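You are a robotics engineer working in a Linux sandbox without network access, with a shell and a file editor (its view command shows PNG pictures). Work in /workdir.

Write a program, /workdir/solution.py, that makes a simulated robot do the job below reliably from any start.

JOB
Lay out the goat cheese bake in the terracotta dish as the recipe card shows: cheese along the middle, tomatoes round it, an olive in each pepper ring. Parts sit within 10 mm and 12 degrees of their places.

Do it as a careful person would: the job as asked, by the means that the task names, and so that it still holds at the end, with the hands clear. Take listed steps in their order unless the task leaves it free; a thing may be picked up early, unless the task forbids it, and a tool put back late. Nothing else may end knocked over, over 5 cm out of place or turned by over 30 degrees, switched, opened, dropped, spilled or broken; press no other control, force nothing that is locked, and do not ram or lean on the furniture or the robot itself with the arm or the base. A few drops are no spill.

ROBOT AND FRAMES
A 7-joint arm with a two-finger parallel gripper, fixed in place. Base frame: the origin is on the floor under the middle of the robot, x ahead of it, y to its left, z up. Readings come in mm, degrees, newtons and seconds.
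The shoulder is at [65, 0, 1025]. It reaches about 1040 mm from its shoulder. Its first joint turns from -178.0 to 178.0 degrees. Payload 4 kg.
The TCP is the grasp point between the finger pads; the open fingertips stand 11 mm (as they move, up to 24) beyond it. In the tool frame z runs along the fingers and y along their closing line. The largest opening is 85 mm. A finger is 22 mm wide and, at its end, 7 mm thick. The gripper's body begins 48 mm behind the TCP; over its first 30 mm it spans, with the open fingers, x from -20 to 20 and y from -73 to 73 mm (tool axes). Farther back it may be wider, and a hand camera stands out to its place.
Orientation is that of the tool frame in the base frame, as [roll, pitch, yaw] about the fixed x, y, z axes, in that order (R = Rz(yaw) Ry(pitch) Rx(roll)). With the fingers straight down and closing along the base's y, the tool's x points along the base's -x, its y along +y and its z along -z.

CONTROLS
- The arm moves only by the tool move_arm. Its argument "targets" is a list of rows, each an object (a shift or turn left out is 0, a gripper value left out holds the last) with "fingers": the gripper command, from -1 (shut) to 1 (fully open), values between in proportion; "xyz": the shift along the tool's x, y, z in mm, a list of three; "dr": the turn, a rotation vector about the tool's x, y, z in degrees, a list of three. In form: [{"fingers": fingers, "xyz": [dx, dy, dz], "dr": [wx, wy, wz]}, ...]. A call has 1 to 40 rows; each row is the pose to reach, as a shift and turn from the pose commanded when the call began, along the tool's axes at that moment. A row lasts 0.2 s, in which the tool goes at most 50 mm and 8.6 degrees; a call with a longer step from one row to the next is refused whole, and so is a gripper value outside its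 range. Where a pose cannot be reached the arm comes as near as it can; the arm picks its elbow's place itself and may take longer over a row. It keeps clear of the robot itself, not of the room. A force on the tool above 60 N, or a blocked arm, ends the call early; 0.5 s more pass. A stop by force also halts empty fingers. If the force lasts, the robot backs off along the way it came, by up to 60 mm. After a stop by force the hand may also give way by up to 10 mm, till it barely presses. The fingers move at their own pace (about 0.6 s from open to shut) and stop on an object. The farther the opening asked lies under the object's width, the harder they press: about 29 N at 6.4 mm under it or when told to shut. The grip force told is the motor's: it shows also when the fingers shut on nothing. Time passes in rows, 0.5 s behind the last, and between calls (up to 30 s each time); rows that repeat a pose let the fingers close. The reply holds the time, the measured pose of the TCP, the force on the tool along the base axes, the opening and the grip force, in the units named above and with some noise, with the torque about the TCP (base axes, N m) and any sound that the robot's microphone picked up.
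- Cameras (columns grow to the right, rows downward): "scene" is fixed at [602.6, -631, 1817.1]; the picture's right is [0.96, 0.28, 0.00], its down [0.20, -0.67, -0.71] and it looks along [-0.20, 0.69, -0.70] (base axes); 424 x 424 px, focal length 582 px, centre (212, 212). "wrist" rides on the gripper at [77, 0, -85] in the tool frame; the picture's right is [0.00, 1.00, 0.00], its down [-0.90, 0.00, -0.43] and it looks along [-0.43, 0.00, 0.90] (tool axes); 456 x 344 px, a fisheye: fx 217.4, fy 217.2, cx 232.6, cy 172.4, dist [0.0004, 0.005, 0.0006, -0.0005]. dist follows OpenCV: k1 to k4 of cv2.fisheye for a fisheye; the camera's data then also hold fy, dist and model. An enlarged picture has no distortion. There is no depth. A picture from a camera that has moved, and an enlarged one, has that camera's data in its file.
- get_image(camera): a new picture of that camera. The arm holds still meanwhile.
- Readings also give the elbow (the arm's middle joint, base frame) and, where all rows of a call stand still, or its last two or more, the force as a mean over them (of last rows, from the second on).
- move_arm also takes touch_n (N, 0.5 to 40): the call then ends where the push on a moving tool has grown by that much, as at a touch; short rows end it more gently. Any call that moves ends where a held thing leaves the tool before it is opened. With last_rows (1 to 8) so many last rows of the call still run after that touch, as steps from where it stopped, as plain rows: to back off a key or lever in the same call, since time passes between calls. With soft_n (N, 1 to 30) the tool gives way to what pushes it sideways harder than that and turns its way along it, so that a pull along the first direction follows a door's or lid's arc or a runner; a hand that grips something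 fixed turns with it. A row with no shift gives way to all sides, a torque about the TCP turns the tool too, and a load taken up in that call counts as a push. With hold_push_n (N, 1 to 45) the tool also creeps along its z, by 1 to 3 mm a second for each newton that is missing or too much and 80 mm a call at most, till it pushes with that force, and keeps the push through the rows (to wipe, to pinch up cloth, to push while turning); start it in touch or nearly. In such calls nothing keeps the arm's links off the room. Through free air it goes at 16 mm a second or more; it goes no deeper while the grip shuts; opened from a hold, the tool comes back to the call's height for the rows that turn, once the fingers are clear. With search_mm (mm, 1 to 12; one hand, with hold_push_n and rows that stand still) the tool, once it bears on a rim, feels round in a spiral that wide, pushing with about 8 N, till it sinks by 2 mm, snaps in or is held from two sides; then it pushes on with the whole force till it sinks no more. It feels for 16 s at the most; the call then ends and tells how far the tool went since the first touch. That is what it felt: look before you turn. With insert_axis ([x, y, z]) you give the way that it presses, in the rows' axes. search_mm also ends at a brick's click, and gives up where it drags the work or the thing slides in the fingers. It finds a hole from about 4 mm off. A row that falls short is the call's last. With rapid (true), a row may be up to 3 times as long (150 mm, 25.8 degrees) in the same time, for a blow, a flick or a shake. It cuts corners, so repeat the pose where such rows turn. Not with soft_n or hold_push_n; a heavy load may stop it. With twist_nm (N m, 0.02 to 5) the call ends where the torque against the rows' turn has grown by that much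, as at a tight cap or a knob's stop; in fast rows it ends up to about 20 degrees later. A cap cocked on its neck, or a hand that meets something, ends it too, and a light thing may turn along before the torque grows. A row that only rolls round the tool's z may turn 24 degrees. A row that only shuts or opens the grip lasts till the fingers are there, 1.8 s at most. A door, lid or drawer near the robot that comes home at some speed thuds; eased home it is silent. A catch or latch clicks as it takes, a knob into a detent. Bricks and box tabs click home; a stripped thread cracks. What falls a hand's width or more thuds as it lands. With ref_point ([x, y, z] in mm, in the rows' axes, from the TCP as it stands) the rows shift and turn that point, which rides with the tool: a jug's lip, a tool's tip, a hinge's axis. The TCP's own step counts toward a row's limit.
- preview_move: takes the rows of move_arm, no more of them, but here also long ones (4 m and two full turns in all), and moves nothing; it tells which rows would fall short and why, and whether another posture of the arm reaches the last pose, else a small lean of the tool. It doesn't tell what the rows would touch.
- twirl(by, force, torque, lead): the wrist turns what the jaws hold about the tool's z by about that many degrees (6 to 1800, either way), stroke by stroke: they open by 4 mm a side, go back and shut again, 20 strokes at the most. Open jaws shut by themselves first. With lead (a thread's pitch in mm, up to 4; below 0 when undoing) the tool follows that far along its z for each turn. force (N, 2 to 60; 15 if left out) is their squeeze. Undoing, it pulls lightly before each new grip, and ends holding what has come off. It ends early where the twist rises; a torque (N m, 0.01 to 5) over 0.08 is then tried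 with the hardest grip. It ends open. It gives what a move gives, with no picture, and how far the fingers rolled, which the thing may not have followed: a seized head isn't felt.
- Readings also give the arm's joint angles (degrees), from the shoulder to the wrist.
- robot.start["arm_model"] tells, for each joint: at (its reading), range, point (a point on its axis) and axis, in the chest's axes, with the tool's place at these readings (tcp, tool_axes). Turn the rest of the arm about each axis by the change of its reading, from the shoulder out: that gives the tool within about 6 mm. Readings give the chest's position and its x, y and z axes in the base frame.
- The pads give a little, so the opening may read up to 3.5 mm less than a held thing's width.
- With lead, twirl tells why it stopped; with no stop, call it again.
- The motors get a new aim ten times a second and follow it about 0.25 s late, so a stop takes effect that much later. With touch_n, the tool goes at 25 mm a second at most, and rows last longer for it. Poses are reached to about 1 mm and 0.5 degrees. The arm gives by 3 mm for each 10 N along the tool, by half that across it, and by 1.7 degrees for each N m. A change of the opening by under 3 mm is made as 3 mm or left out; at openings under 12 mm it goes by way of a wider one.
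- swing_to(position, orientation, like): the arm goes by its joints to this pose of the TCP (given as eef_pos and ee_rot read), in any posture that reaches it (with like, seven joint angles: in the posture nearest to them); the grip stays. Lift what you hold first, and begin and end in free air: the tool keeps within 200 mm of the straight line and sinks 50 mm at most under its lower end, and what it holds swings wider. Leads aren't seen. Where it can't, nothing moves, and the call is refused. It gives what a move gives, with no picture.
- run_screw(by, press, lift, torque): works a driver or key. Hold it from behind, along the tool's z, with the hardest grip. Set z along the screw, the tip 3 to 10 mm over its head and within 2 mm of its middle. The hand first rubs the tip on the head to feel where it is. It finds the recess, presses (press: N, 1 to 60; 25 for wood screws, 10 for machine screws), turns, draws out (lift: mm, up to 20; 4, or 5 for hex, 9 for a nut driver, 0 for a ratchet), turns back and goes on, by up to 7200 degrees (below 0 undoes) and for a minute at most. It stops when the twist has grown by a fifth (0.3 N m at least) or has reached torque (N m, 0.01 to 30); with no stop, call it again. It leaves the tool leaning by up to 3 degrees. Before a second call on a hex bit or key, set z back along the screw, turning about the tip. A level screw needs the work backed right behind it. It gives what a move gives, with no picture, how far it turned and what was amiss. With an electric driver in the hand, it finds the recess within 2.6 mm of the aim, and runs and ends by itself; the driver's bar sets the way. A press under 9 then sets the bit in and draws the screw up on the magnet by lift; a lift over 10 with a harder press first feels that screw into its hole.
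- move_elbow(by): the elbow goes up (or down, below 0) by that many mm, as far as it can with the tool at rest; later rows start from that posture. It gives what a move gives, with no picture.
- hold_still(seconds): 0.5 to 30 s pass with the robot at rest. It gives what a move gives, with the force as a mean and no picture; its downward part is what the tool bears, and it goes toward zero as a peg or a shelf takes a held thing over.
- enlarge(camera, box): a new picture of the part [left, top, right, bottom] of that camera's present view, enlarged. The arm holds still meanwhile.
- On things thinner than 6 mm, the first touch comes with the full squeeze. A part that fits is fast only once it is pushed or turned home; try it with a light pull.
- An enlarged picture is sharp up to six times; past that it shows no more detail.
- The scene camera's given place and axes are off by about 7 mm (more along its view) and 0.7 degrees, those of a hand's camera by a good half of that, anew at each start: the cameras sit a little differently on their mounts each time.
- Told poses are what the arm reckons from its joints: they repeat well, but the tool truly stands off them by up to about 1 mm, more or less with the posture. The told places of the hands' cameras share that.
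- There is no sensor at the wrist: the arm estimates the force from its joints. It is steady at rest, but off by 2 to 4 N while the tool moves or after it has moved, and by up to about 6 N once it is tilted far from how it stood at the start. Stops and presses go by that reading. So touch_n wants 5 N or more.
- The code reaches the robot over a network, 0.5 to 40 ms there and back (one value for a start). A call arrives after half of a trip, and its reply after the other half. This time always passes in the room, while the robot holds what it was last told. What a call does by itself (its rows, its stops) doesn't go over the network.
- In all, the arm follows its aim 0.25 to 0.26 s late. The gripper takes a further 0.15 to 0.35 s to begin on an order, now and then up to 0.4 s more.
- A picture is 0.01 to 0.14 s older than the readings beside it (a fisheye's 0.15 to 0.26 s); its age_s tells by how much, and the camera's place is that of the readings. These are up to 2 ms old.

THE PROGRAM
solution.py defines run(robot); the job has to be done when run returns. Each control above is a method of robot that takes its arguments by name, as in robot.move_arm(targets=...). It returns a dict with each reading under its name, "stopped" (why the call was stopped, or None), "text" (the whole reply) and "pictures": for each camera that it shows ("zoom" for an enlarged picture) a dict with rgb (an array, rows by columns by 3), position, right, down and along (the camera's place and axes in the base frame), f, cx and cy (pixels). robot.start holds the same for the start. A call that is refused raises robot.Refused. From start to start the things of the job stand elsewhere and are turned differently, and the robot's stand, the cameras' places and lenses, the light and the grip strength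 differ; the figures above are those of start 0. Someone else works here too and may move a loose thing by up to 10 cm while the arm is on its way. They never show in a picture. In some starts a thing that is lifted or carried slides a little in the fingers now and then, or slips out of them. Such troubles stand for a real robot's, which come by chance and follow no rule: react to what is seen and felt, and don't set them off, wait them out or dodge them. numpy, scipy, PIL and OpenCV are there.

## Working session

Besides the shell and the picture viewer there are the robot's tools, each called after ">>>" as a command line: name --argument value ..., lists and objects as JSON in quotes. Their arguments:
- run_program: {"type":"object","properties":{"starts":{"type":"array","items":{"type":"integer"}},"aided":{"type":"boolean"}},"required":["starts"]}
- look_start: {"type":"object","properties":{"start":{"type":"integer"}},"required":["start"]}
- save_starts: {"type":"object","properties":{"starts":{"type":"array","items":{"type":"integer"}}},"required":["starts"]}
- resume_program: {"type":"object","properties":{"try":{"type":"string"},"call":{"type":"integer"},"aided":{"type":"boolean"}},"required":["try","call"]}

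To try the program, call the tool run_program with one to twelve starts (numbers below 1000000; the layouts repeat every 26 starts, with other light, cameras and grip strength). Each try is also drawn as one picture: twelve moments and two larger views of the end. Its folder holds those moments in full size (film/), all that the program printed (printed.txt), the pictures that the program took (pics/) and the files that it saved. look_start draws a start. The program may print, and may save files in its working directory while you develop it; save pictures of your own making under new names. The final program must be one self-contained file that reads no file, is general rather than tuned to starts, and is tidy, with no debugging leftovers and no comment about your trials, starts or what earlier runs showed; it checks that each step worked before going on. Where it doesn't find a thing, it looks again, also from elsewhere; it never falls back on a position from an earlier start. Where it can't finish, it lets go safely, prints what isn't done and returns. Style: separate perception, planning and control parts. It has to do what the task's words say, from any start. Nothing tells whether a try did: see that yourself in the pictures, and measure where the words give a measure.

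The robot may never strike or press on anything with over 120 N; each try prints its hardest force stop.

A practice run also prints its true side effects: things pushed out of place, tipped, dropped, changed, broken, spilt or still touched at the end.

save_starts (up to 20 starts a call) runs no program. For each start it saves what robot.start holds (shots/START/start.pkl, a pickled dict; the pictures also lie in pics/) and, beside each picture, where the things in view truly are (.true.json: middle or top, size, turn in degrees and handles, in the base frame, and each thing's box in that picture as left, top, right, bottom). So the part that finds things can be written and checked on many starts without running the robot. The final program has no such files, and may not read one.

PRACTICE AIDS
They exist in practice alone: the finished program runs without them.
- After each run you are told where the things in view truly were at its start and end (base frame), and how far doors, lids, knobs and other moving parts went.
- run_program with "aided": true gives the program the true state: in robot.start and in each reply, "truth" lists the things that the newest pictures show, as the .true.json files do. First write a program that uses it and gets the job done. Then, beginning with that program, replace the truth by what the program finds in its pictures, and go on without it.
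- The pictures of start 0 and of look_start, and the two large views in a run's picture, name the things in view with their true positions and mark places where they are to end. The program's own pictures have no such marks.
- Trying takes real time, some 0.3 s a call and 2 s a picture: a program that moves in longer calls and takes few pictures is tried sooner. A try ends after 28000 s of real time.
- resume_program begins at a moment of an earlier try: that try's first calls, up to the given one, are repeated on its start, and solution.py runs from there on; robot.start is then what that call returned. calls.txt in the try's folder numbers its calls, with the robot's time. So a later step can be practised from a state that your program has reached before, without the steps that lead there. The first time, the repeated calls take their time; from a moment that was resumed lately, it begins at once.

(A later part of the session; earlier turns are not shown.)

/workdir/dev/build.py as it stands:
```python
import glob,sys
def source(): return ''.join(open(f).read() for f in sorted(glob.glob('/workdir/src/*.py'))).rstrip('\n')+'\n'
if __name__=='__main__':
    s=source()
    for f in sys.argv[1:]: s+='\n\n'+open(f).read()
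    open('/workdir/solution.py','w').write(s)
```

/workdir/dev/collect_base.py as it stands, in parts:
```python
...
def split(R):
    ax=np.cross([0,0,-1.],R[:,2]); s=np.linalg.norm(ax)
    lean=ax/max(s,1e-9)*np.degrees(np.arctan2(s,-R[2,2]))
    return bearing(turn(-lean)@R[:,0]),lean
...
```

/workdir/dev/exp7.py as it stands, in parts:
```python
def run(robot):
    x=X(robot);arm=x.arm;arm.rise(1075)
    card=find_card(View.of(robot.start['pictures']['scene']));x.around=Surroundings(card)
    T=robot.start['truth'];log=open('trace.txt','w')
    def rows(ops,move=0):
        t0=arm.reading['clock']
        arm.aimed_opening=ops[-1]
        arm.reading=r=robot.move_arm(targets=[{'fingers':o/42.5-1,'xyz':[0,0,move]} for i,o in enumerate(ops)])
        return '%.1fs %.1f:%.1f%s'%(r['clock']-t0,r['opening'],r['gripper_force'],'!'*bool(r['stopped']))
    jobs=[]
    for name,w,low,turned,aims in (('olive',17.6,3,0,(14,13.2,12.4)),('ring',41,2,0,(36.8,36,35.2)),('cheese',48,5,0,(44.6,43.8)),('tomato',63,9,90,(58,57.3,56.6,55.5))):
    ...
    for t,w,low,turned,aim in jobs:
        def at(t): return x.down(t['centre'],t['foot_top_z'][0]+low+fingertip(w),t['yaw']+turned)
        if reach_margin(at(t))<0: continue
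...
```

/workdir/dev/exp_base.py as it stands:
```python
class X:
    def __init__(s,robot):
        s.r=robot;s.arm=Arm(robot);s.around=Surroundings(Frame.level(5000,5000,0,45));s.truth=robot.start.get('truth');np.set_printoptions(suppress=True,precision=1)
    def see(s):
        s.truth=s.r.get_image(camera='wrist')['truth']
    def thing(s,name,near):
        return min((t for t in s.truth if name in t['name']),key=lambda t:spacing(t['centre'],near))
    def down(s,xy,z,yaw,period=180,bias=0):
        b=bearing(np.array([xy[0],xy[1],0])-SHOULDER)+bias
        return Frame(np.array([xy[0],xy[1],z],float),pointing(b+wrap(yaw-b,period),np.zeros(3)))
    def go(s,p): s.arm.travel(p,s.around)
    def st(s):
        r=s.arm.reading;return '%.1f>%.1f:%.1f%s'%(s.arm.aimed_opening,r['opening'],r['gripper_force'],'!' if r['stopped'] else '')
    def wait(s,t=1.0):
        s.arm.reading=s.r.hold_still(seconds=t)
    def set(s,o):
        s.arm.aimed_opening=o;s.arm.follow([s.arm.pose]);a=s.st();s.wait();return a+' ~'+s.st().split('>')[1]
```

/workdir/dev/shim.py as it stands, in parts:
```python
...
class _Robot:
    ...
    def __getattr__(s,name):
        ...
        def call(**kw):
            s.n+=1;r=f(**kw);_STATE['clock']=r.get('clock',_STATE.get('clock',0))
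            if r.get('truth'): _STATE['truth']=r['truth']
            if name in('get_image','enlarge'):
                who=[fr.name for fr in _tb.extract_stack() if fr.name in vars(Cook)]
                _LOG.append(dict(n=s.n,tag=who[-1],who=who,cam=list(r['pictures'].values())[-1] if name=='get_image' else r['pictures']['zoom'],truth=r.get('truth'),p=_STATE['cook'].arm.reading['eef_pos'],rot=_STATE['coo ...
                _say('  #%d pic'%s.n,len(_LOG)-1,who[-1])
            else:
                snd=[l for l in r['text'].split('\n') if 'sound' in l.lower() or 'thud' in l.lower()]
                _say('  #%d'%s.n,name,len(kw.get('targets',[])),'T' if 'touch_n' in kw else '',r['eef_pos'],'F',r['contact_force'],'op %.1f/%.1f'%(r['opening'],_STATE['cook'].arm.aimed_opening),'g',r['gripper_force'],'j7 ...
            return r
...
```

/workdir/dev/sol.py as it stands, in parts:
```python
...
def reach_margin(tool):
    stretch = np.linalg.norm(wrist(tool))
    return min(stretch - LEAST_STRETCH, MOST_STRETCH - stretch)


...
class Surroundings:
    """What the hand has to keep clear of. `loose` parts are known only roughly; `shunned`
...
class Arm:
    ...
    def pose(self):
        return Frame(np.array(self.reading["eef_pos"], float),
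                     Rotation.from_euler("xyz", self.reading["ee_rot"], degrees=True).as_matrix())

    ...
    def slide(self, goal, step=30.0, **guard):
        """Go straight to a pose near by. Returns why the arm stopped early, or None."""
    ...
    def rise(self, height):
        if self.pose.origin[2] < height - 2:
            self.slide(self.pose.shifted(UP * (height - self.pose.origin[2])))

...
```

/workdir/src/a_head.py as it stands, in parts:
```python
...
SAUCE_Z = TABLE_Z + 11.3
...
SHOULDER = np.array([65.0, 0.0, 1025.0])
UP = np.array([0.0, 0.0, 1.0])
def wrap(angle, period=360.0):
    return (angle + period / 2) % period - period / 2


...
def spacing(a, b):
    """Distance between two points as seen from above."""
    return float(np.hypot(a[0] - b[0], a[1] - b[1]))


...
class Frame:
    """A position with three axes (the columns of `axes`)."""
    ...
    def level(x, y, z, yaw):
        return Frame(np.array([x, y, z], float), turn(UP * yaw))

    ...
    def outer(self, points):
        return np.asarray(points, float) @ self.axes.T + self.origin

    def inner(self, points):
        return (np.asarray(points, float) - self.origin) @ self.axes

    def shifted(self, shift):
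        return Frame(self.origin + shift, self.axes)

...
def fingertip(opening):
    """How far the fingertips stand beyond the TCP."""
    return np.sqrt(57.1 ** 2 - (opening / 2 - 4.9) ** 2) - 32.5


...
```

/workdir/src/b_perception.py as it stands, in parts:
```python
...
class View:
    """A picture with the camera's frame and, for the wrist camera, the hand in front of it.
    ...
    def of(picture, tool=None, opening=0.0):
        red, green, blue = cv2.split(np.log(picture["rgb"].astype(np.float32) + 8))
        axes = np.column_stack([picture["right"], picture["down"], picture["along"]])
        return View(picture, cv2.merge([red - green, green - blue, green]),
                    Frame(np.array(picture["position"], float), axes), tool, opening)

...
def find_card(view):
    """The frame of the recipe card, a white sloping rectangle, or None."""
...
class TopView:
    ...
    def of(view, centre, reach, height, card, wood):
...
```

```bash
cd /workdir && cat runs/022_start15/trace.txt; echo; cat runs/022_start7/trace.txt
```

```text
 olive 14 1.1 14.1:0.0 1.1 14.1:0.1 1.1 14.1:0.1 1.2 14.1:0.1 1.1 14.1:0.1 1.1 14.1:0.0 1.1 14.1:0.0 1.1 14.1:0.1 1.3 14.1:0.1 1.1 14.1:0.0 tighter 1.3 14.1:0.0 1.3 14.1:0.2 looser 1.3 14.1:0.0 1.3 14.1:0.0
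 olive 13.2 1.1 16.7:14.0 1.8 16.7:15.1 1.3 16.7:16.0 1.3 16.7:14.7 0.9 16.7:16.9 0.9 16.7:15.0 1.3 16.7:15.5 1.3 16.7:15.3 1.3 16.7:15.0 1.3 16.7:15.5 tighter 1.3 16.3:17.6 1.3 16.3:17.9 looser 1.8 16.7:10.9 1.3 16.7:11.2
r ring 36.8 1.1 39.1:10.0 1.3 39.1:9.9 1.7 39.1:10.3 1.1 39.1:9.9 1.1 39.1:10.1 1.8 39.1:10.1 1.1 39.1:10.4 1.3 39.1:10.3 1.8 39.1:10.5 1.1 39.1:9.9 tighter 1.2 38.8:13.6 1.3 38.8:13.9 looser 1.9 39.1:9.6 1.3 39.1:9.9
r ring 36 1.8 38.8:12.4 1.7 38.8:12.3 1.3 38.8:13.9 1.1 38.8:14.5 1.1 38.8:14.2 1.1 38.8:13.0 1.8 38.8:12.7 1.8 38.8:11.9 1.3 38.8:14.9 1.9 38.8:12.2 tighter 1.8 38.4:18.4 1.3 38.4:18.9 looser 1.3 39.1:10.6 1.3 39.1:10.0
r ring 35.2 1.8 38.8:15.8 1.6 38.4:16.7 1.7 38.4:17.0 1.8 38.4:17.4 1.8 38.4:17.0 1.1 38.4:16.9 1.1 38.4:17.4 1.1 38.4:16.6 1.1 38.4:17.5 1.3 38.4:17.3 tighter 1.3 38.4:21.1 1.3 38.4:21.1 looser 1.3 38.8:13.5 1.3 38.8:13.3
 round 44.6 1.3 47.7:12.6 1.1 47.7:10.9 1.3 47.7:12.7 1.3 47.7:10.3 1.1 47.7:12.1 1.2 47.7:10.3 1.1 47.7:12.1 1.1 47.7:11.0 1.1 47.7:12.6 1.1 47.7:10.8 tighter 1.5 47.7:17.7 1.3 47.7:17.5 looser 1.3 47.7:9.2 1.3 47.7:9.8
 round 43.8 1.1 47.7:17.4 1.1 47.7:15.5 1.1 47.7:14.9 1.1 47.7:14.3 1.3 47.7:14.2 1.1 47.7:14.7 1.2 47.7:14.1 1.1 47.7:14.7 1.5 47.7:14.1 1.1 47.7:14.0 tighter 1.3 47.1:21.1 1.3 47.1:21.4 looser 1.3 47.7:12.5 1.3 47.7:11.9
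tomato 58 [1.3 55.3:22.9 1.0 58.7:0.1! 0.6 58.7:0.0] 0.9 58.0:0.2 1.1 58.3:0.8 1.1 58.3:0.3 1.1 58.3:0.5 0.9 58.3:0.1 1.1 58.3:0.1 1.1 58.3:0.0 1.1 58.3:0.0 1.1 58.3:0.0 tighter 1.3 58.3:0.1 1.3 58.3:0.0 looser 1.3 58.3:0.1 1.3 58.3:0.1
tomato 57.3 [1.3 55.3:23.8 0.9 58.7:0.0! 1.2 54.3:18.7] 1.3 57.2:3.7 tighter 1.3 57.2:3.6 1.3 57.2:3.3 looser 1.3 57.2:3.7 1.3 57.2:4.0
tomato 56.6 [1.1 59.7:7.1 59.7:7.3 1.3 59.3:9.2] [1.3 53.6:20.0 56.8:0.0! 57.2:0.2] tighter 1.7 56.0:1.8 1.3 56.0:2.4 looser 1.8 58.3:0.1 1.3 58.3:0.0
tomato 55.5 1.8 58.3:12.5 1.8 58.7:10.3 [1.1 57.6:12.4 1.2 58.3:10.3 58.3:9.8] [1.3 55.3:32.4 1.0 56.0:0.1! 56.4:0.1] tighter 1.5 54.7:2.7 1.3 54.7:2.6 looser 1.4 57.2:0.1 1.2 57.2:0.0

 olive 14 1.1 16.8:10.5 1.1 16.8:10.6 [1.1 17.2:8.4 16.8:7.9 16.8:8.2] 1.1 16.8:10.3 1.1 16.8:8.0 1.1 16.8:7.7 [1.1 17.2:7.6 16.8:7.6 16.8:7.8] 1.1 16.8:11.3 1.3 16.8:8.6 1.1 16.8:8.1 tighter 1.9 16.8:14.0 1.3 16.8:13.6 looser 1.3 17.2:6.4 1.3 17.2:6.7
 olive 13.2 1.1 13.1:0.7 1.1 13.6:0.4 1.1 13.6:0.0 1.3 13.6:0.5 [1.1 13.6:0.5 14.0:0.5 14.0:0.9] 1.1 13.1:0.7 1.3 13.1:0.5 1.2 13.1:1.1 1.1 13.1:0.9 1.1 13.6:1.0 tighter 1.7 12.0:0.5 1.3 12.0:0.7 looser 1.3 14.7:0.3 1.3 14.7:0.0
r ring 36.8 1.1 39.1:8.0 1.1 39.1:7.7 0.9 39.1:7.7 1.1 39.1:7.5 1.1 39.1:7.3 1.1 39.1:8.3 1.1 39.1:7.7 0.9 39.1:7.8 1.1 39.1:7.5 1.1 39.1:8.1 tighter 1.7 38.9:12.8 1.3 38.9:12.9 looser 1.3 39.6:7.2 1.3 39.6:7.2
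r ring 36 [1.1 38.9:11.3 39.1:11.2 39.1:11.6] 1.1 38.9:13.0 1.1 39.1:11.2 1.1 39.1:10.8 1.7 39.1:10.4 1.9 39.1:11.1 1.6 39.1:11.1 1.3 39.1:10.0 1.6 39.1:11.2 1.6 39.1:10.7 tighter 1.3 38.4:17.5 1.3 38.4:17.2 looser 1.3 39.1:10.5 1.3 39.1:10.5
r ring 35.2 1.1 35.6:0.1 1.1 35.6:0.1 1.1 35.6:0.1 1.1 35.6:0.1 1.1 35.6:0.1 1.1 35.6:0.0 1.3 35.6:0.0 1.3 35.6:0.0 1.1 35.6:0.0 1.1 35.6:0.1 tighter 1.4 35.6:0.0 1.3 35.6:0.1 looser 1.3 35.6:0.1 1.3 35.6:0.0
 round 44.6 1.1 47.6:8.7 1.1 47.6:11.0 1.1 47.6:8.5 1.1 47.6:10.4 1.1 47.6:11.0 1.1 47.6:10.4 1.1 47.6:8.5 1.6 47.6:10.8 1.2 47.6:11.3 1.1 47.6:10.4 tighter 1.3 47.6:15.1 1.3 47.6:15.2 looser 1.3 47.6:9.0 1.3 47.6:8.9
 round 43.8 1.1 47.6:15.0 1.3 47.6:14.9 1.1 47.6:13.3 1.1 47.6:15.5 1.2 47.6:12.2 1.1 47.6:15.4 1.1 47.6:12.3 1.1 47.6:15.2 1.1 47.6:12.1 1.1 47.6:14.9 tighter 1.3 47.1:19.2 1.3 47.1:19.8 looser 1.3 47.6:12.9 1.3 47.6:13.4
tomato 58 [1.4 58.9:11.0 66.7:3.0! 60.0:5.0] 1.1 60.5:4.1 [1.8 60.7:8.1! 1.4 60.7:7.7! 60.5:4.3] [1.1 59.1:12.1 0.9 60.7:8.4! 60.0:4.7] 1.1 60.5:4.5 [2.0 61.6:10.3! 1.3 58.9:0.2! 0.8 58.9:1.1] 1.1 58.9:0.8 1.1 58.4:1.5 tighter 1.3 58.4:1.4 1.3 58.4:1.5 looser 1.3 58.4:0.9 1.3 58.4:1.6
tomato 57.3 1.1 60.0:6.7 1.1 59.6:6.5 1.1 60.0:5.6 1.3 60.0:6.8 1.1 59.6:8.0 1.1 60.0:6.5 1.1 59.6:6.2 1.1 59.6:8.4 1.1 60.0:6.1 1.1 59.6:6.4 tighter 1.7 59.1:9.1 1.3 59.1:9.0 looser 1.3 59.1:9.2 1.3 59.1:9.0
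tomato 56.6 1.1 59.6:6.5 1.1 59.6:7.1 1.1 59.6:7.5 1.2 59.6:7.6 1.1 59.6:8.3 1.1 59.6:7.5 1.1 59.6:7.8 1.1 59.6:7.5 1.3 59.6:7.7 1.1 59.6:7.3 tighter 1.5 58.9:9.8 1.3 58.9:9.9 looser 1.3 58.9:9.9 1.3 58.9:9.4
tomato 55.5 1.8 58.9:10.4 2.0 58.9:11.1 1.7 58.9:10.3 2.0 58.9:10.1 1.7 58.9:10.5 1.7 58.9:10.7 1.5 58.9:10.8 1.7 58.9:10.6 1.5 58.9:10.3 1.7 58.9:10.8 tighter 1.3 58.4:13.7 1.3 58.4:13.5 looser 1.3 59.1:8.3 1.3 59.1:7.9
```

```bash
cd /workdir && cat > dev/exp8.py <<'E'
def run(robot):
    x=X(robot);arm=x.arm;arm.rise(1075)
    card=find_card(View.of(robot.start['pictures']['scene']));x.around=Surroundings(card)
    T=robot.start['truth'];log=open('trace.txt','w')
    def rows(ops,move=0):
        t0=arm.reading['clock']
        arm.aimed_opening=ops[-1]
        arm.reading=r=robot.move_arm(targets=[{'fingers':o/42.5-1,'xyz':[0,0,move]} for i,o in enumerate(ops)])
        return '%.1fs %.1f:%.1f%s'%(r['clock']-t0,r['opening'],r['gripper_force'],'!'*bool(r['stopped']))
    rows([0]*5);print('shut',rows([0]*3),file=log)
    jobs=[]
    for name,w,low,aims,N in (('olive',17.6,5,(13.6,)*3,5),('ring',41,2,(36.3,),5),('cheese',48,5,(45,),5),('tomato',38.5,9,(33.2,32.6)*3,7)):
        jobs+=[(t,w,low,aim,N) for t,aim in zip([t for t in T if name in t['name'] and (t['tilt']<9 or name=='olive')],aims)]
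    for t,w,low,aim,N in jobs:
        def at(t): return x.down(t['centre'],t['foot_top_z'][0]+low+fingertip(w),t['yaw'])
        if reach_margin(at(t))<0: continue
        arm.aimed_opening=w+14
        try:
            x.go(at(t).shifted(UP*100))
            for _ in range(2):
                x.see();t=x.thing(t['name'],t['centre']);p=at(t);x.go(p.shifted(UP*60))
        except Trouble: continue
        arm.slide(p,8,touch_n=8);out=[]
        for n in range(N):
            rows([w+(14,7)[n%2]]*3)
            s=[rows([aim]) for _ in range(3)]
            if abs(float(s[0].split()[1][:4])-float(s[2].split()[1][:4]))<.5 and s[1][0]=='0' and '!' not in ''.join(s): out.append(s[0][:4]+s[2][4:])
            else: out.append('['+' '.join(s).replace('0.7s ','')+']')
            if not arm.holding or n and abs(arm.opening-first)>1.5: break
            if n==0: first=arm.opening
        print(t['name'][-6:],aim,' '.join(out).replace('s ',' '),file=log,flush=True)
        rows([w+14]*3);arm.slide(p.shifted(UP*100),20)
E
python3 dev/build.py dev/exp_base.py dev/exp8.py
```

```text
(no output)
```

>>> run_program --starts '[15,26,27,28,29,30,31,32,33,34]' --aided true

```text
start 15: the program ran to its end; ended at 350 s after 283 calls; force stops 0; side effects: none; picture: runs/023_start15/film.png
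truly, at the start (base frame, mm): terracotta dish middle [410.0, 368.0, 762.0], turned -40.0 degrees; plum tomato middle [94.0, 617.0, 760.0], turned 38.0 degrees; plum tomato middle [146.0, 544.0, 760.0], turned 45.0 degrees; plum tomato middle [164.0, 666.0, 760.0], turned 42.0 degrees; plum tomato middle [216.0, 593.0, 760.0], turned 29.0 degrees; plum tomato middle [233.0, 715.0, 760.0], turned 30.0 degrees; plum tomato middle [285.0, 642.0, 760.0], turned 44.0 degrees; goat cheese round middle [359.0, 145.0, 750.0], turned -34.0 degrees; pepper ring middle [655.0, 194.0, 757.0], turned 106.0 degrees; black olive middle [620.0, 150.0, 760.0], turned -101.0 degrees; goat cheese round middle [533.0, 94.0, 762.0], turned -153.0 degrees; pepper ring middle [263.0, 211.0, 745.0], turned 123.0 degrees; black olive middle [430.0, 91.0, 748.0], turned 116.0 degrees; goat cheese round middle [740.0, 184.0, 750.0], turned 14.0 degrees; pepper ring middle [666.0, -60.0, 757.0], turned -160.0 degrees; black olive middle [795.0, 2.0, 749.0], turned 47.0 degrees
truly, at the end (base frame, mm): terracotta dish middle [410.0, 368.0, 762.0], turned -40.0 degrees; plum tomato middle [94.0, 617.0, 760.0], turned 38.0 degrees; plum tomato middle [145.0, 544.0, 760.0], turned 45.0 degrees; plum tomato middle [165.0, 665.0, 760.0], turned 42.0 degrees; plum tomato middle [215.0, 592.0, 760.0], turned 29.0 degrees; plum tomato middle [233.0, 715.0, 760.0], turned 30.0 degrees; plum tomato middle [283.0, 641.0, 760.0], turned 44.0 degrees; goat cheese round middle [358.0, 145.0, 750.0], turned -34.0 degrees; pepper ring middle [655.0, 194.0, 757.0], turned 106.0 degrees; black olive middle [620.0, 150.0, 760.0], turned -104.0 degrees; goat cheese round middle [533.0, 94.0, 762.0], turned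 -153.0 degrees; pepper ring middle [263.0, 211.0, 745.0], turned 123.0 degrees; black olive middle [470.0, 175.0, 748.0], turned 116.0 degrees; goat cheese round middle [740.0, 184.0, 750.0], turned 14.0 degrees; pepper ring middle [666.0, -60.0, 757.0], turned -160.0 degrees; black olive middle [795.0, 2.0, 749.0], turned 47.0 degrees

start 26: the program ran to its end; ended at 390 s after 311 calls; force stops 0; side effects: none; picture: runs/023_start26/film.png
truly, at the start (base frame, mm): terracotta dish middle [320.0, 467.0, 762.0], turned -2.0 degrees; plum tomato middle [-31.0, 642.0, 760.0], turned 48.0 degrees; plum tomato middle [33.0, 578.0, 760.0], turned 54.0 degrees; plum tomato middle [30.0, 702.0, 760.0], turned 51.0 degrees; plum tomato middle [93.0, 638.0, 760.0], turned 38.0 degrees; plum tomato middle [90.0, 762.0, 760.0], turned 40.0 degrees; plum tomato middle [153.0, 698.0, 760.0], turned 54.0 degrees; goat cheese round middle [662.0, 278.0, 750.0], turned 77.0 degrees; pepper ring middle [656.0, 55.0, 745.0], turned 20.0 degrees; black olive middle [571.0, 33.0, 748.0], turned -62.0 degrees; goat cheese round middle [233.0, 198.0, 750.0], turned 47.0 degrees; pepper ring middle [300.0, 151.0, 745.0], turned -64.0 degrees; black olive middle [403.0, 34.0, 748.0], turned 169.0 degrees; goat cheese round middle [450.0, 93.0, 762.0], turned -122.0 degrees; pepper ring middle [400.0, 161.0, 757.0], turned -20.0 degrees; black olive middle [539.0, 345.0, 749.0], turned -11.0 degrees
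truly, at the end (base frame, mm): terracotta dish middle [320.0, 467.0, 762.0], turned -2.0 degrees; plum tomato middle [-31.0, 642.0, 760.0], turned 48.0 degrees; plum tomato middle [32.0, 579.0, 760.0], turned 54.0 degrees; plum tomato middle [29.0, 702.0, 760.0], turned 51.0 degrees; plum tomato middle [93.0, 638.0, 760.0], turned 37.0 degrees; plum tomato middle [90.0, 762.0, 760.0], turned 40.0 degrees; plum tomato middle [153.0, 698.0, 760.0], turned 54.0 degrees; goat cheese round middle [662.0, 279.0, 750.0], turned 77.0 degrees; pepper ring middle [656.0, 55.0, 745.0], turned 20.0 degrees; black olive middle [573.0, 33.0, 748.0], turned -59.0 degrees; goat cheese round middle [233.0, 198.0, 750.0], turned 47.0 degrees; pepper ring middle [300.0, 151.0, 745.0], turned -64.0 degrees; black olive middle [403.0, 35.0, 748.0], turned 168.0 degrees; goat cheese round middle [450.0, 93.0, 762.0], turned -122.0 degrees; pepper ring middle [400.0, 161.0, 757.0], turned -20.0 degrees; black olive middle [539.0, 345.0, 749.0], turned -11.0 degrees

start 27: the program ran to its end; ended at 293 s after 236 calls; force stops 0; side effects: none; picture: runs/023_start27/film.png
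truly, at the start (base frame, mm): terracotta dish middle [259.0, 515.0, 762.0], turned 48.0 degrees; plum tomato middle [-42.0, 643.0, 760.0], turned 66.0 degrees; plum tomato middle [37.0, 601.0, 760.0], turned 72.0 degrees; plum tomato middle [-3.0, 718.0, 760.0], turned 69.0 degrees; plum tomato middle [77.0, 677.0, 760.0], turned 56.0 degrees; plum tomato middle [36.0, 794.0, 760.0], turned 58.0 degrees; plum tomato middle [116.0, 752.0, 760.0], turned 72.0 degrees; goat cheese round middle [318.0, 223.0, 750.0], turned 55.0 degrees; pepper ring middle [600.0, 19.0, 745.0], turned 2.0 degrees; black olive middle [641.0, 298.0, 760.0], turned -78.0 degrees; goat cheese round middle [417.0, 89.0, 750.0], turned 107.0 degrees; pepper ring middle [356.0, 374.0, 745.0], turned 71.0 degrees; black olive middle [734.0, 219.0, 748.0], turned 60.0 degrees; goat cheese round middle [434.0, 263.0, 762.0], turned 88.0 degrees; pepper ring middle [745.0, 423.0, 745.0], turned -41.0 degrees; black olive middle [506.0, 310.0, 760.0], turned 11.0 degrees
truly, at the end (base frame, mm): terracotta dish middle [259.0, 515.0, 762.0], turned 48.0 degrees; plum tomato middle [-43.0, 643.0, 760.0], turned 66.0 degrees; plum tomato middle [37.0, 603.0, 760.0], turned 72.0 degrees; plum tomato middle [-3.0, 718.0, 760.0], turned 69.0 degrees; plum tomato middle [77.0, 678.0, 760.0], turned 56.0 degrees; plum tomato middle [36.0, 794.0, 760.0], turned 58.0 degrees; plum tomato middle [116.0, 752.0, 760.0], turned 72.0 degrees; goat cheese round middle [318.0, 224.0, 750.0], turned 55.0 degrees; pepper ring middle [600.0, 19.0, 745.0], turned 2.0 degrees; goat cheese round middle [417.0, 89.0, 750.0], turned 107.0 degrees; goat cheese round middle [434.0, 263.0, 762.0], turned 88.0 degrees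; pepper ring middle [745.0, 423.0, 745.0], turned -41.0 degrees; draining tray middle [36.0, 697.0, 747.0], turned -27.0 degrees; emptied tomato tin middle [276.0, 983.0, 799.0], turned 35.0 degrees

start 28: the program ran to its end; ended at 326 s after 290 calls; force stops 0; side effects: none; picture: runs/023_start28/film.png
truly, at the start (base frame, mm): terracotta dish middle [352.0, 500.0, 762.0], turned 136.0 degrees; plum tomato middle [-30.0, 700.0, 760.0], turned 32.0 degrees; plum tomato middle [14.0, 622.0, 760.0], turned 39.0 degrees; plum tomato middle [45.0, 742.0, 760.0], turned 36.0 degrees; plum tomato middle [88.0, 663.0, 760.0], turned 22.0 degrees; plum tomato middle [119.0, 783.0, 760.0], turned 24.0 degrees; plum tomato middle [163.0, 704.0, 760.0], turned 38.0 degrees; goat cheese round middle [550.0, 302.0, 762.0], turned -5.0 degrees; pepper ring middle [299.0, 322.0, 745.0], turned 28.0 degrees; black olive middle [308.0, 204.0, 748.0], turned -129.0 degrees; goat cheese round middle [578.0, 182.0, 762.0], turned 32.0 degrees; pepper ring middle [701.0, 110.0, 745.0], turned 99.0 degrees; black olive middle [432.0, 320.0, 748.0], turned 47.0 degrees; goat cheese round middle [482.0, 226.0, 762.0], turned -148.0 degrees; pepper ring middle [767.0, 301.0, 745.0], turned 133.0 degrees; black olive middle [418.0, 104.0, 748.0], turned -94.0 degrees
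truly, at the end (base frame, mm): terracotta dish middle [425.0, 498.0, 762.0], turned 137.0 degrees; plum tomato middle [-29.0, 699.0, 760.0], turned 32.0 degrees; plum tomato middle [14.0, 622.0, 760.0], turned 39.0 degrees; plum tomato middle [45.0, 741.0, 760.0], turned 36.0 degrees; plum tomato middle [88.0, 663.0, 760.0], turned 22.0 degrees; plum tomato middle [119.0, 783.0, 760.0], turned 24.0 degrees; plum tomato middle [163.0, 703.0, 760.0], turned 38.0 degrees; goat cheese round middle [550.0, 301.0, 762.0], turned -5.0 degrees; pepper ring middle [299.0, 322.0, 745.0], turned 29.0 degrees; black olive middle [308.0, 204.0, 748.0], turned -129.0 degrees; goat cheese round middle [578.0, 182.0, 762.0], turned 32.0 degrees; pepper ring middle [701.0, 110.0, 745.0], turned 99.0 degrees; black olive middle [433.0, 319.0, 748.0], turned 47.0 degrees; goat cheese round middle [482.0, 226.0, 762.0], turned -148.0 degrees; pepper ring middle [767.0, 301.0, 745.0], turned 133.0 degrees; black olive middle [418.0, 103.0, 748.0], turned -95.0 degrees

start 29: the program ran to its end; ended at 355 s after 303 calls; force stops 0; side effects: none; picture: runs/023_start29/film.png
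truly, at the start (base frame, mm): terracotta dish middle [370.0, 382.0, 762.0], turned -44.0 degrees; plum tomato middle [68.0, 653.0, 760.0], turned 34.0 degrees; plum tomato middle [114.0, 575.0, 760.0], turned 40.0 degrees; plum tomato middle [141.0, 696.0, 760.0], turned 37.0 degrees; plum tomato middle [187.0, 618.0, 760.0], turned 24.0 degrees; plum tomato middle [215.0, 739.0, 760.0], turned 26.0 degrees; plum tomato middle [260.0, 662.0, 760.0], turned 40.0 degrees; goat cheese round middle [300.0, 170.0, 750.0], turned 109.0 degrees; pepper ring middle [584.0, 292.0, 752.0], turned 131.0 degrees; black olive middle [646.0, 261.0, 748.0], turned 37.0 degrees; goat cheese round middle [615.0, -45.0, 757.0], turned -70.0 degrees; pepper ring middle [554.0, 184.0, 757.0], turned 96.0 degrees; black olive middle [431.0, 85.0, 760.0], turned 136.0 degrees; goat cheese round middle [776.0, 148.0, 750.0], turned 149.0 degrees; pepper ring middle [713.0, 226.0, 745.0], turned -80.0 degrees; black olive middle [745.0, 53.0, 748.0], turned -55.0 degrees
truly, at the end (base frame, mm): terracotta dish middle [370.0, 382.0, 762.0], turned -44.0 degrees; plum tomato middle [67.0, 653.0, 760.0], turned 34.0 degrees; plum tomato middle [110.0, 597.0, 760.0], turned 39.0 degrees; plum tomato middle [141.0, 696.0, 760.0], turned 37.0 degrees; plum tomato middle [187.0, 619.0, 760.0], turned 24.0 degrees; plum tomato middle [215.0, 739.0, 760.0], turned 26.0 degrees; plum tomato middle [261.0, 662.0, 760.0], turned 40.0 degrees; goat cheese round middle [300.0, 170.0, 750.0], turned 109.0 degrees; pepper ring middle [584.0, 292.0, 752.0], turned 131.0 degrees; black olive middle [646.0, 261.0, 748.0], turned 36.0 degrees; goat cheese round middle [616.0, -46.0, 757.0], turned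 -70.0 degrees; pepper ring middle [554.0, 184.0, 757.0], turned 96.0 degrees; black olive middle [431.0, 86.0, 760.0], turned 135.0 degrees; goat cheese round middle [776.0, 148.0, 750.0], turned 149.0 degrees; pepper ring middle [713.0, 226.0, 745.0], turned -80.0 degrees; black olive middle [745.0, 53.0, 748.0], turned -56.0 degrees

start 30: the program ran to its end; ended at 417 s after 349 calls; force stops 0; side effects: none; picture: runs/023_start30/film.png
truly, at the start (base frame, mm): terracotta dish middle [374.0, 366.0, 762.0], turned -41.0 degrees; plum tomato middle [70.0, 563.0, 760.0], turned 59.0 degrees; plum tomato middle [145.0, 513.0, 760.0], turned 66.0 degrees; plum tomato middle [117.0, 634.0, 760.0], turned 63.0 degrees; plum tomato middle [192.0, 584.0, 760.0], turned 50.0 degrees; plum tomato middle [164.0, 704.0, 760.0], turned 52.0 degrees; plum tomato middle [239.0, 655.0, 760.0], turned 65.0 degrees; goat cheese round middle [581.0, -60.0, 762.0], turned -108.0 degrees; pepper ring middle [584.0, 82.0, 757.0], turned -71.0 degrees; black olive middle [676.0, -5.0, 748.0], turned 71.0 degrees; goat cheese round middle [385.0, 34.0, 750.0], turned -89.0 degrees; pepper ring middle [670.0, 168.0, 757.0], turned -164.0 degrees; black olive middle [742.0, 180.0, 748.0], turned -42.0 degrees; goat cheese round middle [744.0, 75.0, 758.0], turned 171.0 degrees; pepper ring middle [474.0, 53.0, 757.0], turned 66.0 degrees; black olive middle [531.0, 123.0, 760.0], turned 179.0 degrees
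truly, at the end (base frame, mm): terracotta dish middle [374.0, 366.0, 762.0], turned -41.0 degrees; plum tomato middle [70.0, 563.0, 760.0], turned 59.0 degrees; plum tomato middle [145.0, 513.0, 760.0], turned 66.0 degrees; plum tomato middle [117.0, 634.0, 760.0], turned 63.0 degrees; plum tomato middle [192.0, 583.0, 760.0], turned 50.0 degrees; plum tomato middle [163.0, 704.0, 760.0], turned 52.0 degrees; plum tomato middle [239.0, 655.0, 760.0], turned 65.0 degrees; goat cheese round middle [581.0, -60.0, 762.0], turned -108.0 degrees; pepper ring middle [583.0, 81.0, 757.0], turned -71.0 degrees; black olive middle [676.0, -5.0, 748.0], turned 71.0 degrees; goat cheese round middle [385.0, 34.0, 750.0], turned -89.0 degrees; pepper ring middle [671.0, 168.0, 757.0], turned -164.0 degrees; black olive middle [741.0, 179.0, 748.0], turned -43.0 degrees; goat cheese round middle [744.0, 75.0, 758.0], turned 171.0 degrees; pepper ring middle [474.0, 53.0, 757.0], turned 66.0 degrees; black olive middle [531.0, 122.0, 760.0], turned 177.0 degrees

start 31: the program ran to its end; ended at 327 s after 282 calls; force stops 0; side effects: none; picture: runs/023_start31/film.png
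truly, at the start (base frame, mm): terracotta dish middle [317.0, 329.0, 762.0], turned 149.0 degrees; plum tomato middle [48.0, 630.0, 760.0], turned 41.0 degrees; plum tomato middle [104.0, 559.0, 760.0], turned 48.0 degrees; plum tomato middle [115.0, 682.0, 760.0], turned 45.0 degrees; plum tomato middle [170.0, 612.0, 760.0], turned 32.0 degrees; plum tomato middle [181.0, 735.0, 760.0], turned 33.0 degrees; plum tomato middle [237.0, 664.0, 760.0], turned 47.0 degrees; goat cheese round middle [670.0, -44.0, 750.0], turned -177.0 degrees; pepper ring middle [777.0, 152.0, 745.0], turned 94.0 degrees; black olive middle [651.0, 225.0, 748.0], turned 89.0 degrees; goat cheese round middle [531.0, -82.0, 756.0], turned -160.0 degrees; pepper ring middle [428.0, 20.0, 745.0], turned 95.0 degrees; black olive middle [580.0, 76.0, 760.0], turned -23.0 degrees; goat cheese round middle [510.0, 92.0, 762.0], turned -180.0 degrees; pepper ring middle [651.0, 325.0, 745.0], turned 117.0 degrees; black olive middle [547.0, 38.0, 760.0], turned -27.0 degrees
truly, at the end (base frame, mm): terracotta dish middle [317.0, 329.0, 762.0], turned 149.0 degrees; plum tomato middle [48.0, 629.0, 760.0], turned 41.0 degrees; plum tomato middle [104.0, 559.0, 760.0], turned 47.0 degrees; plum tomato middle [115.0, 683.0, 760.0], turned 44.0 degrees; plum tomato middle [170.0, 612.0, 760.0], turned 32.0 degrees; plum tomato middle [181.0, 735.0, 760.0], turned 33.0 degrees; plum tomato middle [238.0, 665.0, 760.0], turned 47.0 degrees; goat cheese round middle [670.0, -44.0, 750.0], turned -177.0 degrees; pepper ring middle [777.0, 152.0, 745.0], turned 94.0 degrees; black olive middle [652.0, 225.0, 748.0], turned 89.0 degrees; goat cheese round middle [531.0, -82.0, 756.0], turned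 -160.0 degrees; pepper ring middle [428.0, 20.0, 745.0], turned 95.0 degrees; black olive middle [580.0, 76.0, 760.0], turned -24.0 degrees; goat cheese round middle [510.0, 92.0, 762.0], turned -180.0 degrees; pepper ring middle [651.0, 325.0, 745.0], turned 117.0 degrees; black olive middle [547.0, 37.0, 760.0], turned -29.0 degrees

start 32: the program ran to its end; ended at 324 s after 261 calls; force stops 0; side effects: none; picture: runs/023_start32/film.png
truly, at the start (base frame, mm): terracotta dish middle [443.0, 419.0, 762.0], turned 56.0 degrees; plum tomato middle [146.0, 624.0, 760.0], turned 45.0 degrees; plum tomato middle [206.0, 557.0, 760.0], turned 52.0 degrees; plum tomato middle [209.0, 681.0, 760.0], turned 49.0 degrees; plum tomato middle [269.0, 614.0, 760.0], turned 36.0 degrees; plum tomato middle [272.0, 738.0, 760.0], turned 38.0 degrees; plum tomato middle [332.0, 672.0, 760.0], turned 51.0 degrees; goat cheese round middle [442.0, 134.0, 750.0], turned 167.0 degrees; pepper ring middle [693.0, 397.0, 745.0], turned 88.0 degrees; black olive middle [704.0, 30.0, 760.0], turned 142.0 degrees; goat cheese round middle [798.0, 220.0, 750.0], turned 98.0 degrees; pepper ring middle [762.0, -19.0, 745.0], turned 167.0 degrees; black olive middle [506.0, 117.0, 760.0], turned -129.0 degrees; goat cheese round middle [654.0, 271.0, 762.0], turned 85.0 degrees; pepper ring middle [683.0, 156.0, 757.0], turned -147.0 degrees; black olive middle [540.0, 244.0, 748.0], turned -86.0 degrees
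truly, at the end (base frame, mm): terracotta dish middle [443.0, 419.0, 762.0], turned 56.0 degrees; plum tomato middle [146.0, 623.0, 760.0], turned 45.0 degrees; plum tomato middle [206.0, 558.0, 760.0], turned 52.0 degrees; plum tomato middle [209.0, 681.0, 760.0], turned 49.0 degrees; plum tomato middle [269.0, 614.0, 760.0], turned 36.0 degrees; plum tomato middle [272.0, 738.0, 760.0], turned 38.0 degrees; plum tomato middle [332.0, 672.0, 760.0], turned 51.0 degrees; goat cheese round middle [443.0, 135.0, 750.0], turned 167.0 degrees; pepper ring middle [693.0, 397.0, 745.0], turned 88.0 degrees; black olive middle [704.0, 31.0, 760.0], turned 141.0 degrees; goat cheese round middle [798.0, 220.0, 750.0], turned 98.0 degrees; pepper ring middle [762.0, -19.0, 745.0], turned 167.0 degrees; black olive middle [506.0, 117.0, 760.0], turned -131.0 degrees; goat cheese round middle [654.0, 271.0, 762.0], turned 85.0 degrees; pepper ring middle [683.0, 156.0, 757.0], turned -147.0 degrees; black olive middle [540.0, 244.0, 748.0], turned -88.0 degrees

start 33: the program ran to its end; ended at 361 s after 296 calls; force stops 0; side effects: none; picture: runs/023_start33/film.png
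truly, at the start (base frame, mm): terracotta dish middle [337.0, 441.0, 762.0], turned -123.0 degrees; plum tomato middle [9.0, 649.0, 760.0], turned 40.0 degrees; plum tomato middle [64.0, 577.0, 760.0], turned 47.0 degrees; plum tomato middle [77.0, 700.0, 760.0], turned 44.0 degrees; plum tomato middle [132.0, 628.0, 760.0], turned 30.0 degrees; plum tomato middle [145.0, 751.0, 760.0], turned 32.0 degrees; plum tomato middle [199.0, 680.0, 760.0], turned 46.0 degrees; goat cheese round middle [430.0, 79.0, 750.0], turned 87.0 degrees; pepper ring middle [467.0, 240.0, 757.0], turned 146.0 degrees; black olive middle [552.0, 25.0, 748.0], turned -32.0 degrees; goat cheese round middle [652.0, 321.0, 756.0], turned 129.0 degrees; pepper ring middle [577.0, 113.0, 757.0], turned 62.0 degrees; black olive middle [670.0, 153.0, 749.0], turned 8.0 degrees; goat cheese round middle [585.0, 409.0, 750.0], turned 14.0 degrees; pepper ring middle [663.0, 236.0, 757.0], turned -154.0 degrees; black olive middle [483.0, 344.0, 748.0], turned -73.0 degrees
truly, at the end (base frame, mm): terracotta dish middle [337.0, 441.0, 762.0], turned -123.0 degrees; plum tomato middle [10.0, 650.0, 760.0], turned 40.0 degrees; plum tomato middle [65.0, 578.0, 760.0], turned 47.0 degrees; plum tomato middle [77.0, 701.0, 760.0], turned 44.0 degrees; plum tomato middle [132.0, 628.0, 760.0], turned 29.0 degrees; plum tomato middle [145.0, 752.0, 760.0], turned 32.0 degrees; plum tomato middle [199.0, 681.0, 760.0], turned 46.0 degrees; goat cheese round middle [431.0, 79.0, 750.0], turned 88.0 degrees; pepper ring middle [467.0, 240.0, 757.0], turned 146.0 degrees; black olive middle [553.0, 25.0, 748.0], turned -34.0 degrees; goat cheese round middle [652.0, 321.0, 756.0], turned 129.0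 degrees; pepper ring middle [577.0, 113.0, 757.0], turned 62.0 degrees; black olive middle [670.0, 153.0, 749.0], turned 8.0 degrees; goat cheese round middle [585.0, 409.0, 750.0], turned 14.0 degrees; pepper ring middle [663.0, 236.0, 757.0], turned -154.0 degrees; black olive middle [485.0, 345.0, 748.0], turned -74.0 degrees

start 34: the program ran to its end; ended at 427 s after 363 calls; force stops 0; side effects: none; picture: runs/023_start34/film.png
truly, at the start (base frame, mm): terracotta dish middle [360.0, 432.0, 762.0], turned -56.0 degrees; plum tomato middle [-19.0, 614.0, 760.0], turned 40.0 degrees; plum tomato middle [35.0, 543.0, 760.0], turned 47.0 degrees; plum tomato middle [48.0, 666.0, 760.0], turned 44.0 degrees; plum tomato middle [103.0, 594.0, 760.0], turned 31.0 degrees; plum tomato middle [116.0, 717.0, 760.0], turned 33.0 degrees; plum tomato middle [170.0, 646.0, 760.0], turned 46.0 degrees; goat cheese round middle [178.0, 280.0, 750.0], turned -154.0 degrees; pepper ring middle [314.0, 178.0, 745.0], turned -59.0 degrees; black olive middle [591.0, 318.0, 748.0], turned 25.0 degrees; goat cheese round middle [500.0, -62.0, 750.0], turned 121.0 degrees; pepper ring middle [491.0, 182.0, 757.0], turned 90.0 degrees; black olive middle [552.0, 39.0, 760.0], turned 61.0 degrees; goat cheese round middle [646.0, 278.0, 750.0], turned 104.0 degrees; pepper ring middle [392.0, 47.0, 745.0], turned 126.0 degrees; black olive middle [508.0, 109.0, 760.0], turned -69.0 degrees
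truly, at the end (base frame, mm): terracotta dish middle [360.0, 432.0, 762.0], turned -56.0 degrees; plum tomato middle [-20.0, 615.0, 760.0], turned 40.0 degrees; plum tomato middle [35.0, 544.0, 760.0], turned 47.0 degrees; plum tomato middle [48.0, 666.0, 760.0], turned 44.0 degrees; plum tomato middle [103.0, 594.0, 760.0], turned 30.0 degrees; plum tomato middle [116.0, 717.0, 760.0], turned 32.0 degrees; plum tomato middle [171.0, 646.0, 760.0], turned 46.0 degrees; goat cheese round middle [178.0, 280.0, 750.0], turned -154.0 degrees; pepper ring middle [314.0, 178.0, 745.0], turned -59.0 degrees; black olive middle [591.0, 318.0, 748.0], turned 24.0 degrees; goat cheese round middle [500.0, -62.0, 750.0], turned 121.0 degrees; pepper ring middle [491.0, 182.0, 757.0], turned 90.0 degrees; black olive middle [552.0, 39.0, 760.0], turned 59.0 degrees; goat cheese round middle [646.0, 278.0, 750.0], turned 104.0 degrees; pepper ring middle [392.0, 47.0, 745.0], turned 126.0 degrees; black olive middle [508.0, 109.0, 760.0], turned -71.0 degrees
```

```bash
cd /workdir && python3 - <<'E'
import glob,re,numpy as np
n=0
for f in sorted(glob.glob('runs/023_*/trace.txt')):
    L=open(f).read().split('\n');s=f[9:-10]+' '+L[0].split(':')[-1]
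    D={}
    for l in L[1:]:
        if not l.strip(): continue
        k=l[:11].strip();v=[tuple(map(float,m)) for m in re.findall(r'(\d+\.\d):(\d+\.\d)',l)]
        if max(b for a,b in v)<1: continue
        D.setdefault(k,[]).extend(v)
        if '!' in l: print('   ',l)
    print(s,' | '.join('%s %d %.1f-%.1f F%.0f-%.0f'%(k[:3]+k[-5:],len(v),*np.array(v).T[0][[np.argmin([a for a,b in v]),np.argmax([a for a,b in v])]],min(b for a,b in v),max(b for a,b in v)) for k,v in D.items()))
E
```

```text
start15 30.7 oli 13.6 5 16.7-16.7 F15-16 | r r 36.3 5 38.8-38.8 F12-14 | rou 45 1 5 47.7-47.7 F9-11 | tom 33.2 14 35.9-35.9 F9-11 | tom 32.6 23 34.8-35.9 F7-14
start26 21.2 oli 13.6 10 16.1-16.8 F6-11 | r r 36.3 5 39.1-39.1 F9-11 | rou 45 1 5 47.5-47.5 F7-8 | tom 33.2 14 36.0-36.4 F8-10 | tom 32.6 23 35.5-36.4 F9-13
start27 24.7 oli 13.6 10 16.3-16.8 F12-15 | r r 36.3 5 38.7-38.7 F12-12 | rou 45 1 5 47.7-47.7 F8-11 | tom 33.2 7 35.5-36.0 F8-10 | tom 32.6 14 35.5-36.0 F10-14
start28 20.5 oli 13.6 15 16.1-17.2 F4-8 | r r 36.3 5 39.1-39.6 F6-8 | rou 45 1 5 47.5-47.5 F4-5 | tom 33.2 7 36.4-36.8 F6-7 | tom 32.6 21 36.4-36.8 F7-8
start29 33.8 oli 13.6 15 16.7-16.7 F11-12 | r r 36.3 5 39.2-39.2 F9-11 | rou 45 1 5 47.5-47.5 F6-8 | tom 33.2 14 36.5-36.7 F8-11 | tom 32.6 16 35.9-36.5 F11-13
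start30 33.1 oli 13.6 10 16.7-16.7 F13-15 | r r 36.3 5 38.8-39.1 F11-13 | rou 45 1 5 47.5-47.5 F8-11 | tom 33.2 21 35.7-36.5 F9-12 | tom 32.6 23 35.0-36.1 F7-15
start31 20.6 oli 13.6 10 16.7-16.7 F10-11 | rou 45 1 5 47.6-47.6 F7-8 | tom 33.2 14 36.0-36.4 F8-10 | tom 32.6 21 36.0-36.4 F10-11
start32 18.0 oli 13.6 15 16.8-16.8 F10-14 | rou 45 1 5 47.7-47.7 F9-9 | tom 33.2 14 35.9-36.3 F9-12 | tom 32.6 14 35.9-35.9 F10-15
start33 20.1 oli 13.6 5 16.8-17.2 F7-9 | r r 36.3 5 39.3-39.3 F8-9 | rou 45 1 5 47.5-47.5 F5-7 | tom 33.2 16 36.3-37.0 F7-9 | tom 32.6 21 36.3-36.3 F8-11
start34 26.5 oli 13.6 15 16.6-17.0 F9-10 | r r 36.3 5 39.2-39.2 F8-9 | rou 45 1 5 47.7-47.7 F6-7 | tom 33.2 21 36.3-36.6 F8-10 | tom 32.6 21 36.3-36.3 F9-12
```

```bash
cd /workdir && cat > dev/exp9.py <<'E'
def run(robot):
    x=X(robot);arm=x.arm;arm.rise(1075)
    card=find_card(View.of(robot.start['pictures']['scene']));x.around=Surroundings(card)
    T=robot.start['truth'];log=open('trace.txt','w')
    def say(*a): print(*a,file=log,flush=True)
    def fingers(o,n=3):
        arm.aimed_opening=o;arm.reading=robot.move_arm(targets=[{'fingers':o/42.5-1}]*n);return x.st()
    def look(t,w,low=5,pre=14):
        arm.rise(850);arm.aimed_opening=w+pre
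        for _ in range(2):
            x.go(x.down(t['centre'],max(850,t['foot_top_z'][0]+90),t['yaw']));x.see();t=x.thing(t['name'],t['centre'])
        return t
    def near(name): return sorted((t for t in T if name in t['name'] and (t['tilt']<5 or name=='olive')),key=lambda t:abs(spacing(t['centre'],SHOULDER)-470))
    # wall probe
    d=near('dish')[0]
    for (px,py,yaw),low in product(((-74,51,16.5),(74,-51,16.5),(0,61,0)),(9,13,17)):
        d=look(d,41,pre=0);D=Frame.level(*d['centre'][:2],740,d['yaw'])
        F=D@Frame.level(px,py,0,yaw);n=F.axes[:,1]*np.sign(py)
        p=x.down(F.origin-n*8,SAUCE_Z+low+fingertip(41),F.yaw);x.go(p.shifted(UP*70));arm.slide(p,10)
        out=[]
        for k in range(-2,9,1):
            arm.slide(p.shifted(n*(8+k)),2);x.wait(.5);out.append('%.1f:%.0f'%((arm.pose.origin-F.origin)@n,-np.dot(arm.reading['contact_force'],n)))
        far=(arm.pose.origin-F.origin)@n
        arm.slide(p,4);arm.rise(850);x.see();e=x.thing('dish',d['centre'])
        say('wall',px,py,low,'pushed %.1f'%(np.subtract(e['centre'],d['centre'])@n),'far %.1f'%far,' '.join(out))
    ring=look(near('ring')[0],41);p=x.down(ring['centre'],ring['foot_top_z'][0]+2+fingertip(41),ring['yaw']);arm.slide(p,8);fingers(36.4);arm.rise(850)
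    ch=near('cheese')[0];x.go(x.down(ch['centre'],850,0));x.see();ch=x.thing('cheese',ch['centre']);top=ch['foot_top_z'][0]+20
    arm.slide(x.down(ch['centre'],top+2.3+fingertip(41),0),6);fingers(50);arm.rise(850)
    olives=near('olive');o=olives.pop(0);home=None;rng=np.random.default_rng(int(d['centre'][0]))
    for k in range(18):
        low=(3.5,5.5,7)[k%3];gap=(4.5,9)[k//3%2]
        o=look(o,17.6);home=home or o;floor=740 if o['centre'][2]<754 else 752
        p=x.down(o['centre'],floor+low+fingertip(17),o['yaw']+rng.normal()*3);arm.slide(p,8);x.wait(.5);z=arm.pose.origin[2]-p.origin[2];s=fingers(13.7);arm.rise(840)
        x.go(x.down(ch['centre'],850,0));x.see();ring=x.thing('ring',ch['centre']);h=x.thing('olive',arm.pose.outer([0,0,24]))
        s+=' z%.1f held %s y%.0f t%.0f (was %.0f)'%(z,arm.pose.inner(h['centre']),wrap(h['yaw']-arm.pose.yaw,180),h['tilt'],o['tilt'])
        q=x.down(ring['centre'],top+11.2+fingertip(17),0);arm.slide(q.shifted(UP*20),15);arm.slide(q,4);x.wait(.5);fingers(16.7+gap);arm.slide(q.shifted(UP*50),10);x.see();o=x.thing('olive',ring['centre'])
        s+=' | put %s y%.0f t%.0f'%(q.inner(o['centre'])[:2],wrap(o['yaw']-q.yaw,180),o['tilt'])
        for tips in (11,10.5,10.2):
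            arm.aimed_opening=26;p=x.down(o['centre'],top+tips+fingertip(16),o['yaw']);arm.slide(p.shifted(UP*20),15);arm.slide(p,4);x.wait(.5);s+=' | out '+fingers(13.0)+' dz%.1f'%(arm.pose.origin[2]-p.origin[2])
            arm.slide(p.shifted(UP*50),8);x.see();o=x.thing('olive',arm.pose.outer([0,0,24]))
            if arm.holding: break
            fingers(26)
        say(low,gap,s,'OK' if arm.holding else 'FAIL')
        if not arm.holding:
            ring=x.thing('ring',ch['centre']);arm.aimed_opening=55;p=x.down(ring['centre'],top+2+fingertip(41),0);arm.slide(p.shifted(UP*30));arm.slide(p,8);fingers(36.4);arm.rise(850)
            ch=near('cheese')[1+len(olives)%2];x.go(x.down(ch['centre'],850,0));x.see();ch=x.thing('cheese',ch['centre']);top=ch['foot_top_z'][0]+20
            arm.slide(x.down(ch['centre'],top+2.3+fingertip(41),0),6);fingers(50);arm.rise(850)
            continue
        arm.rise(840);x.go(x.down(home['centre'],840,home['yaw']));arm.slide(x.down(home['centre'],home['foot_top_z'][0]+11.5+fingertip(16),home['yaw']),6);fingers(26);o=home
E
python3 dev/build.py dev/exp_base.py dev/exp9.py
```

```text
(no output)
```

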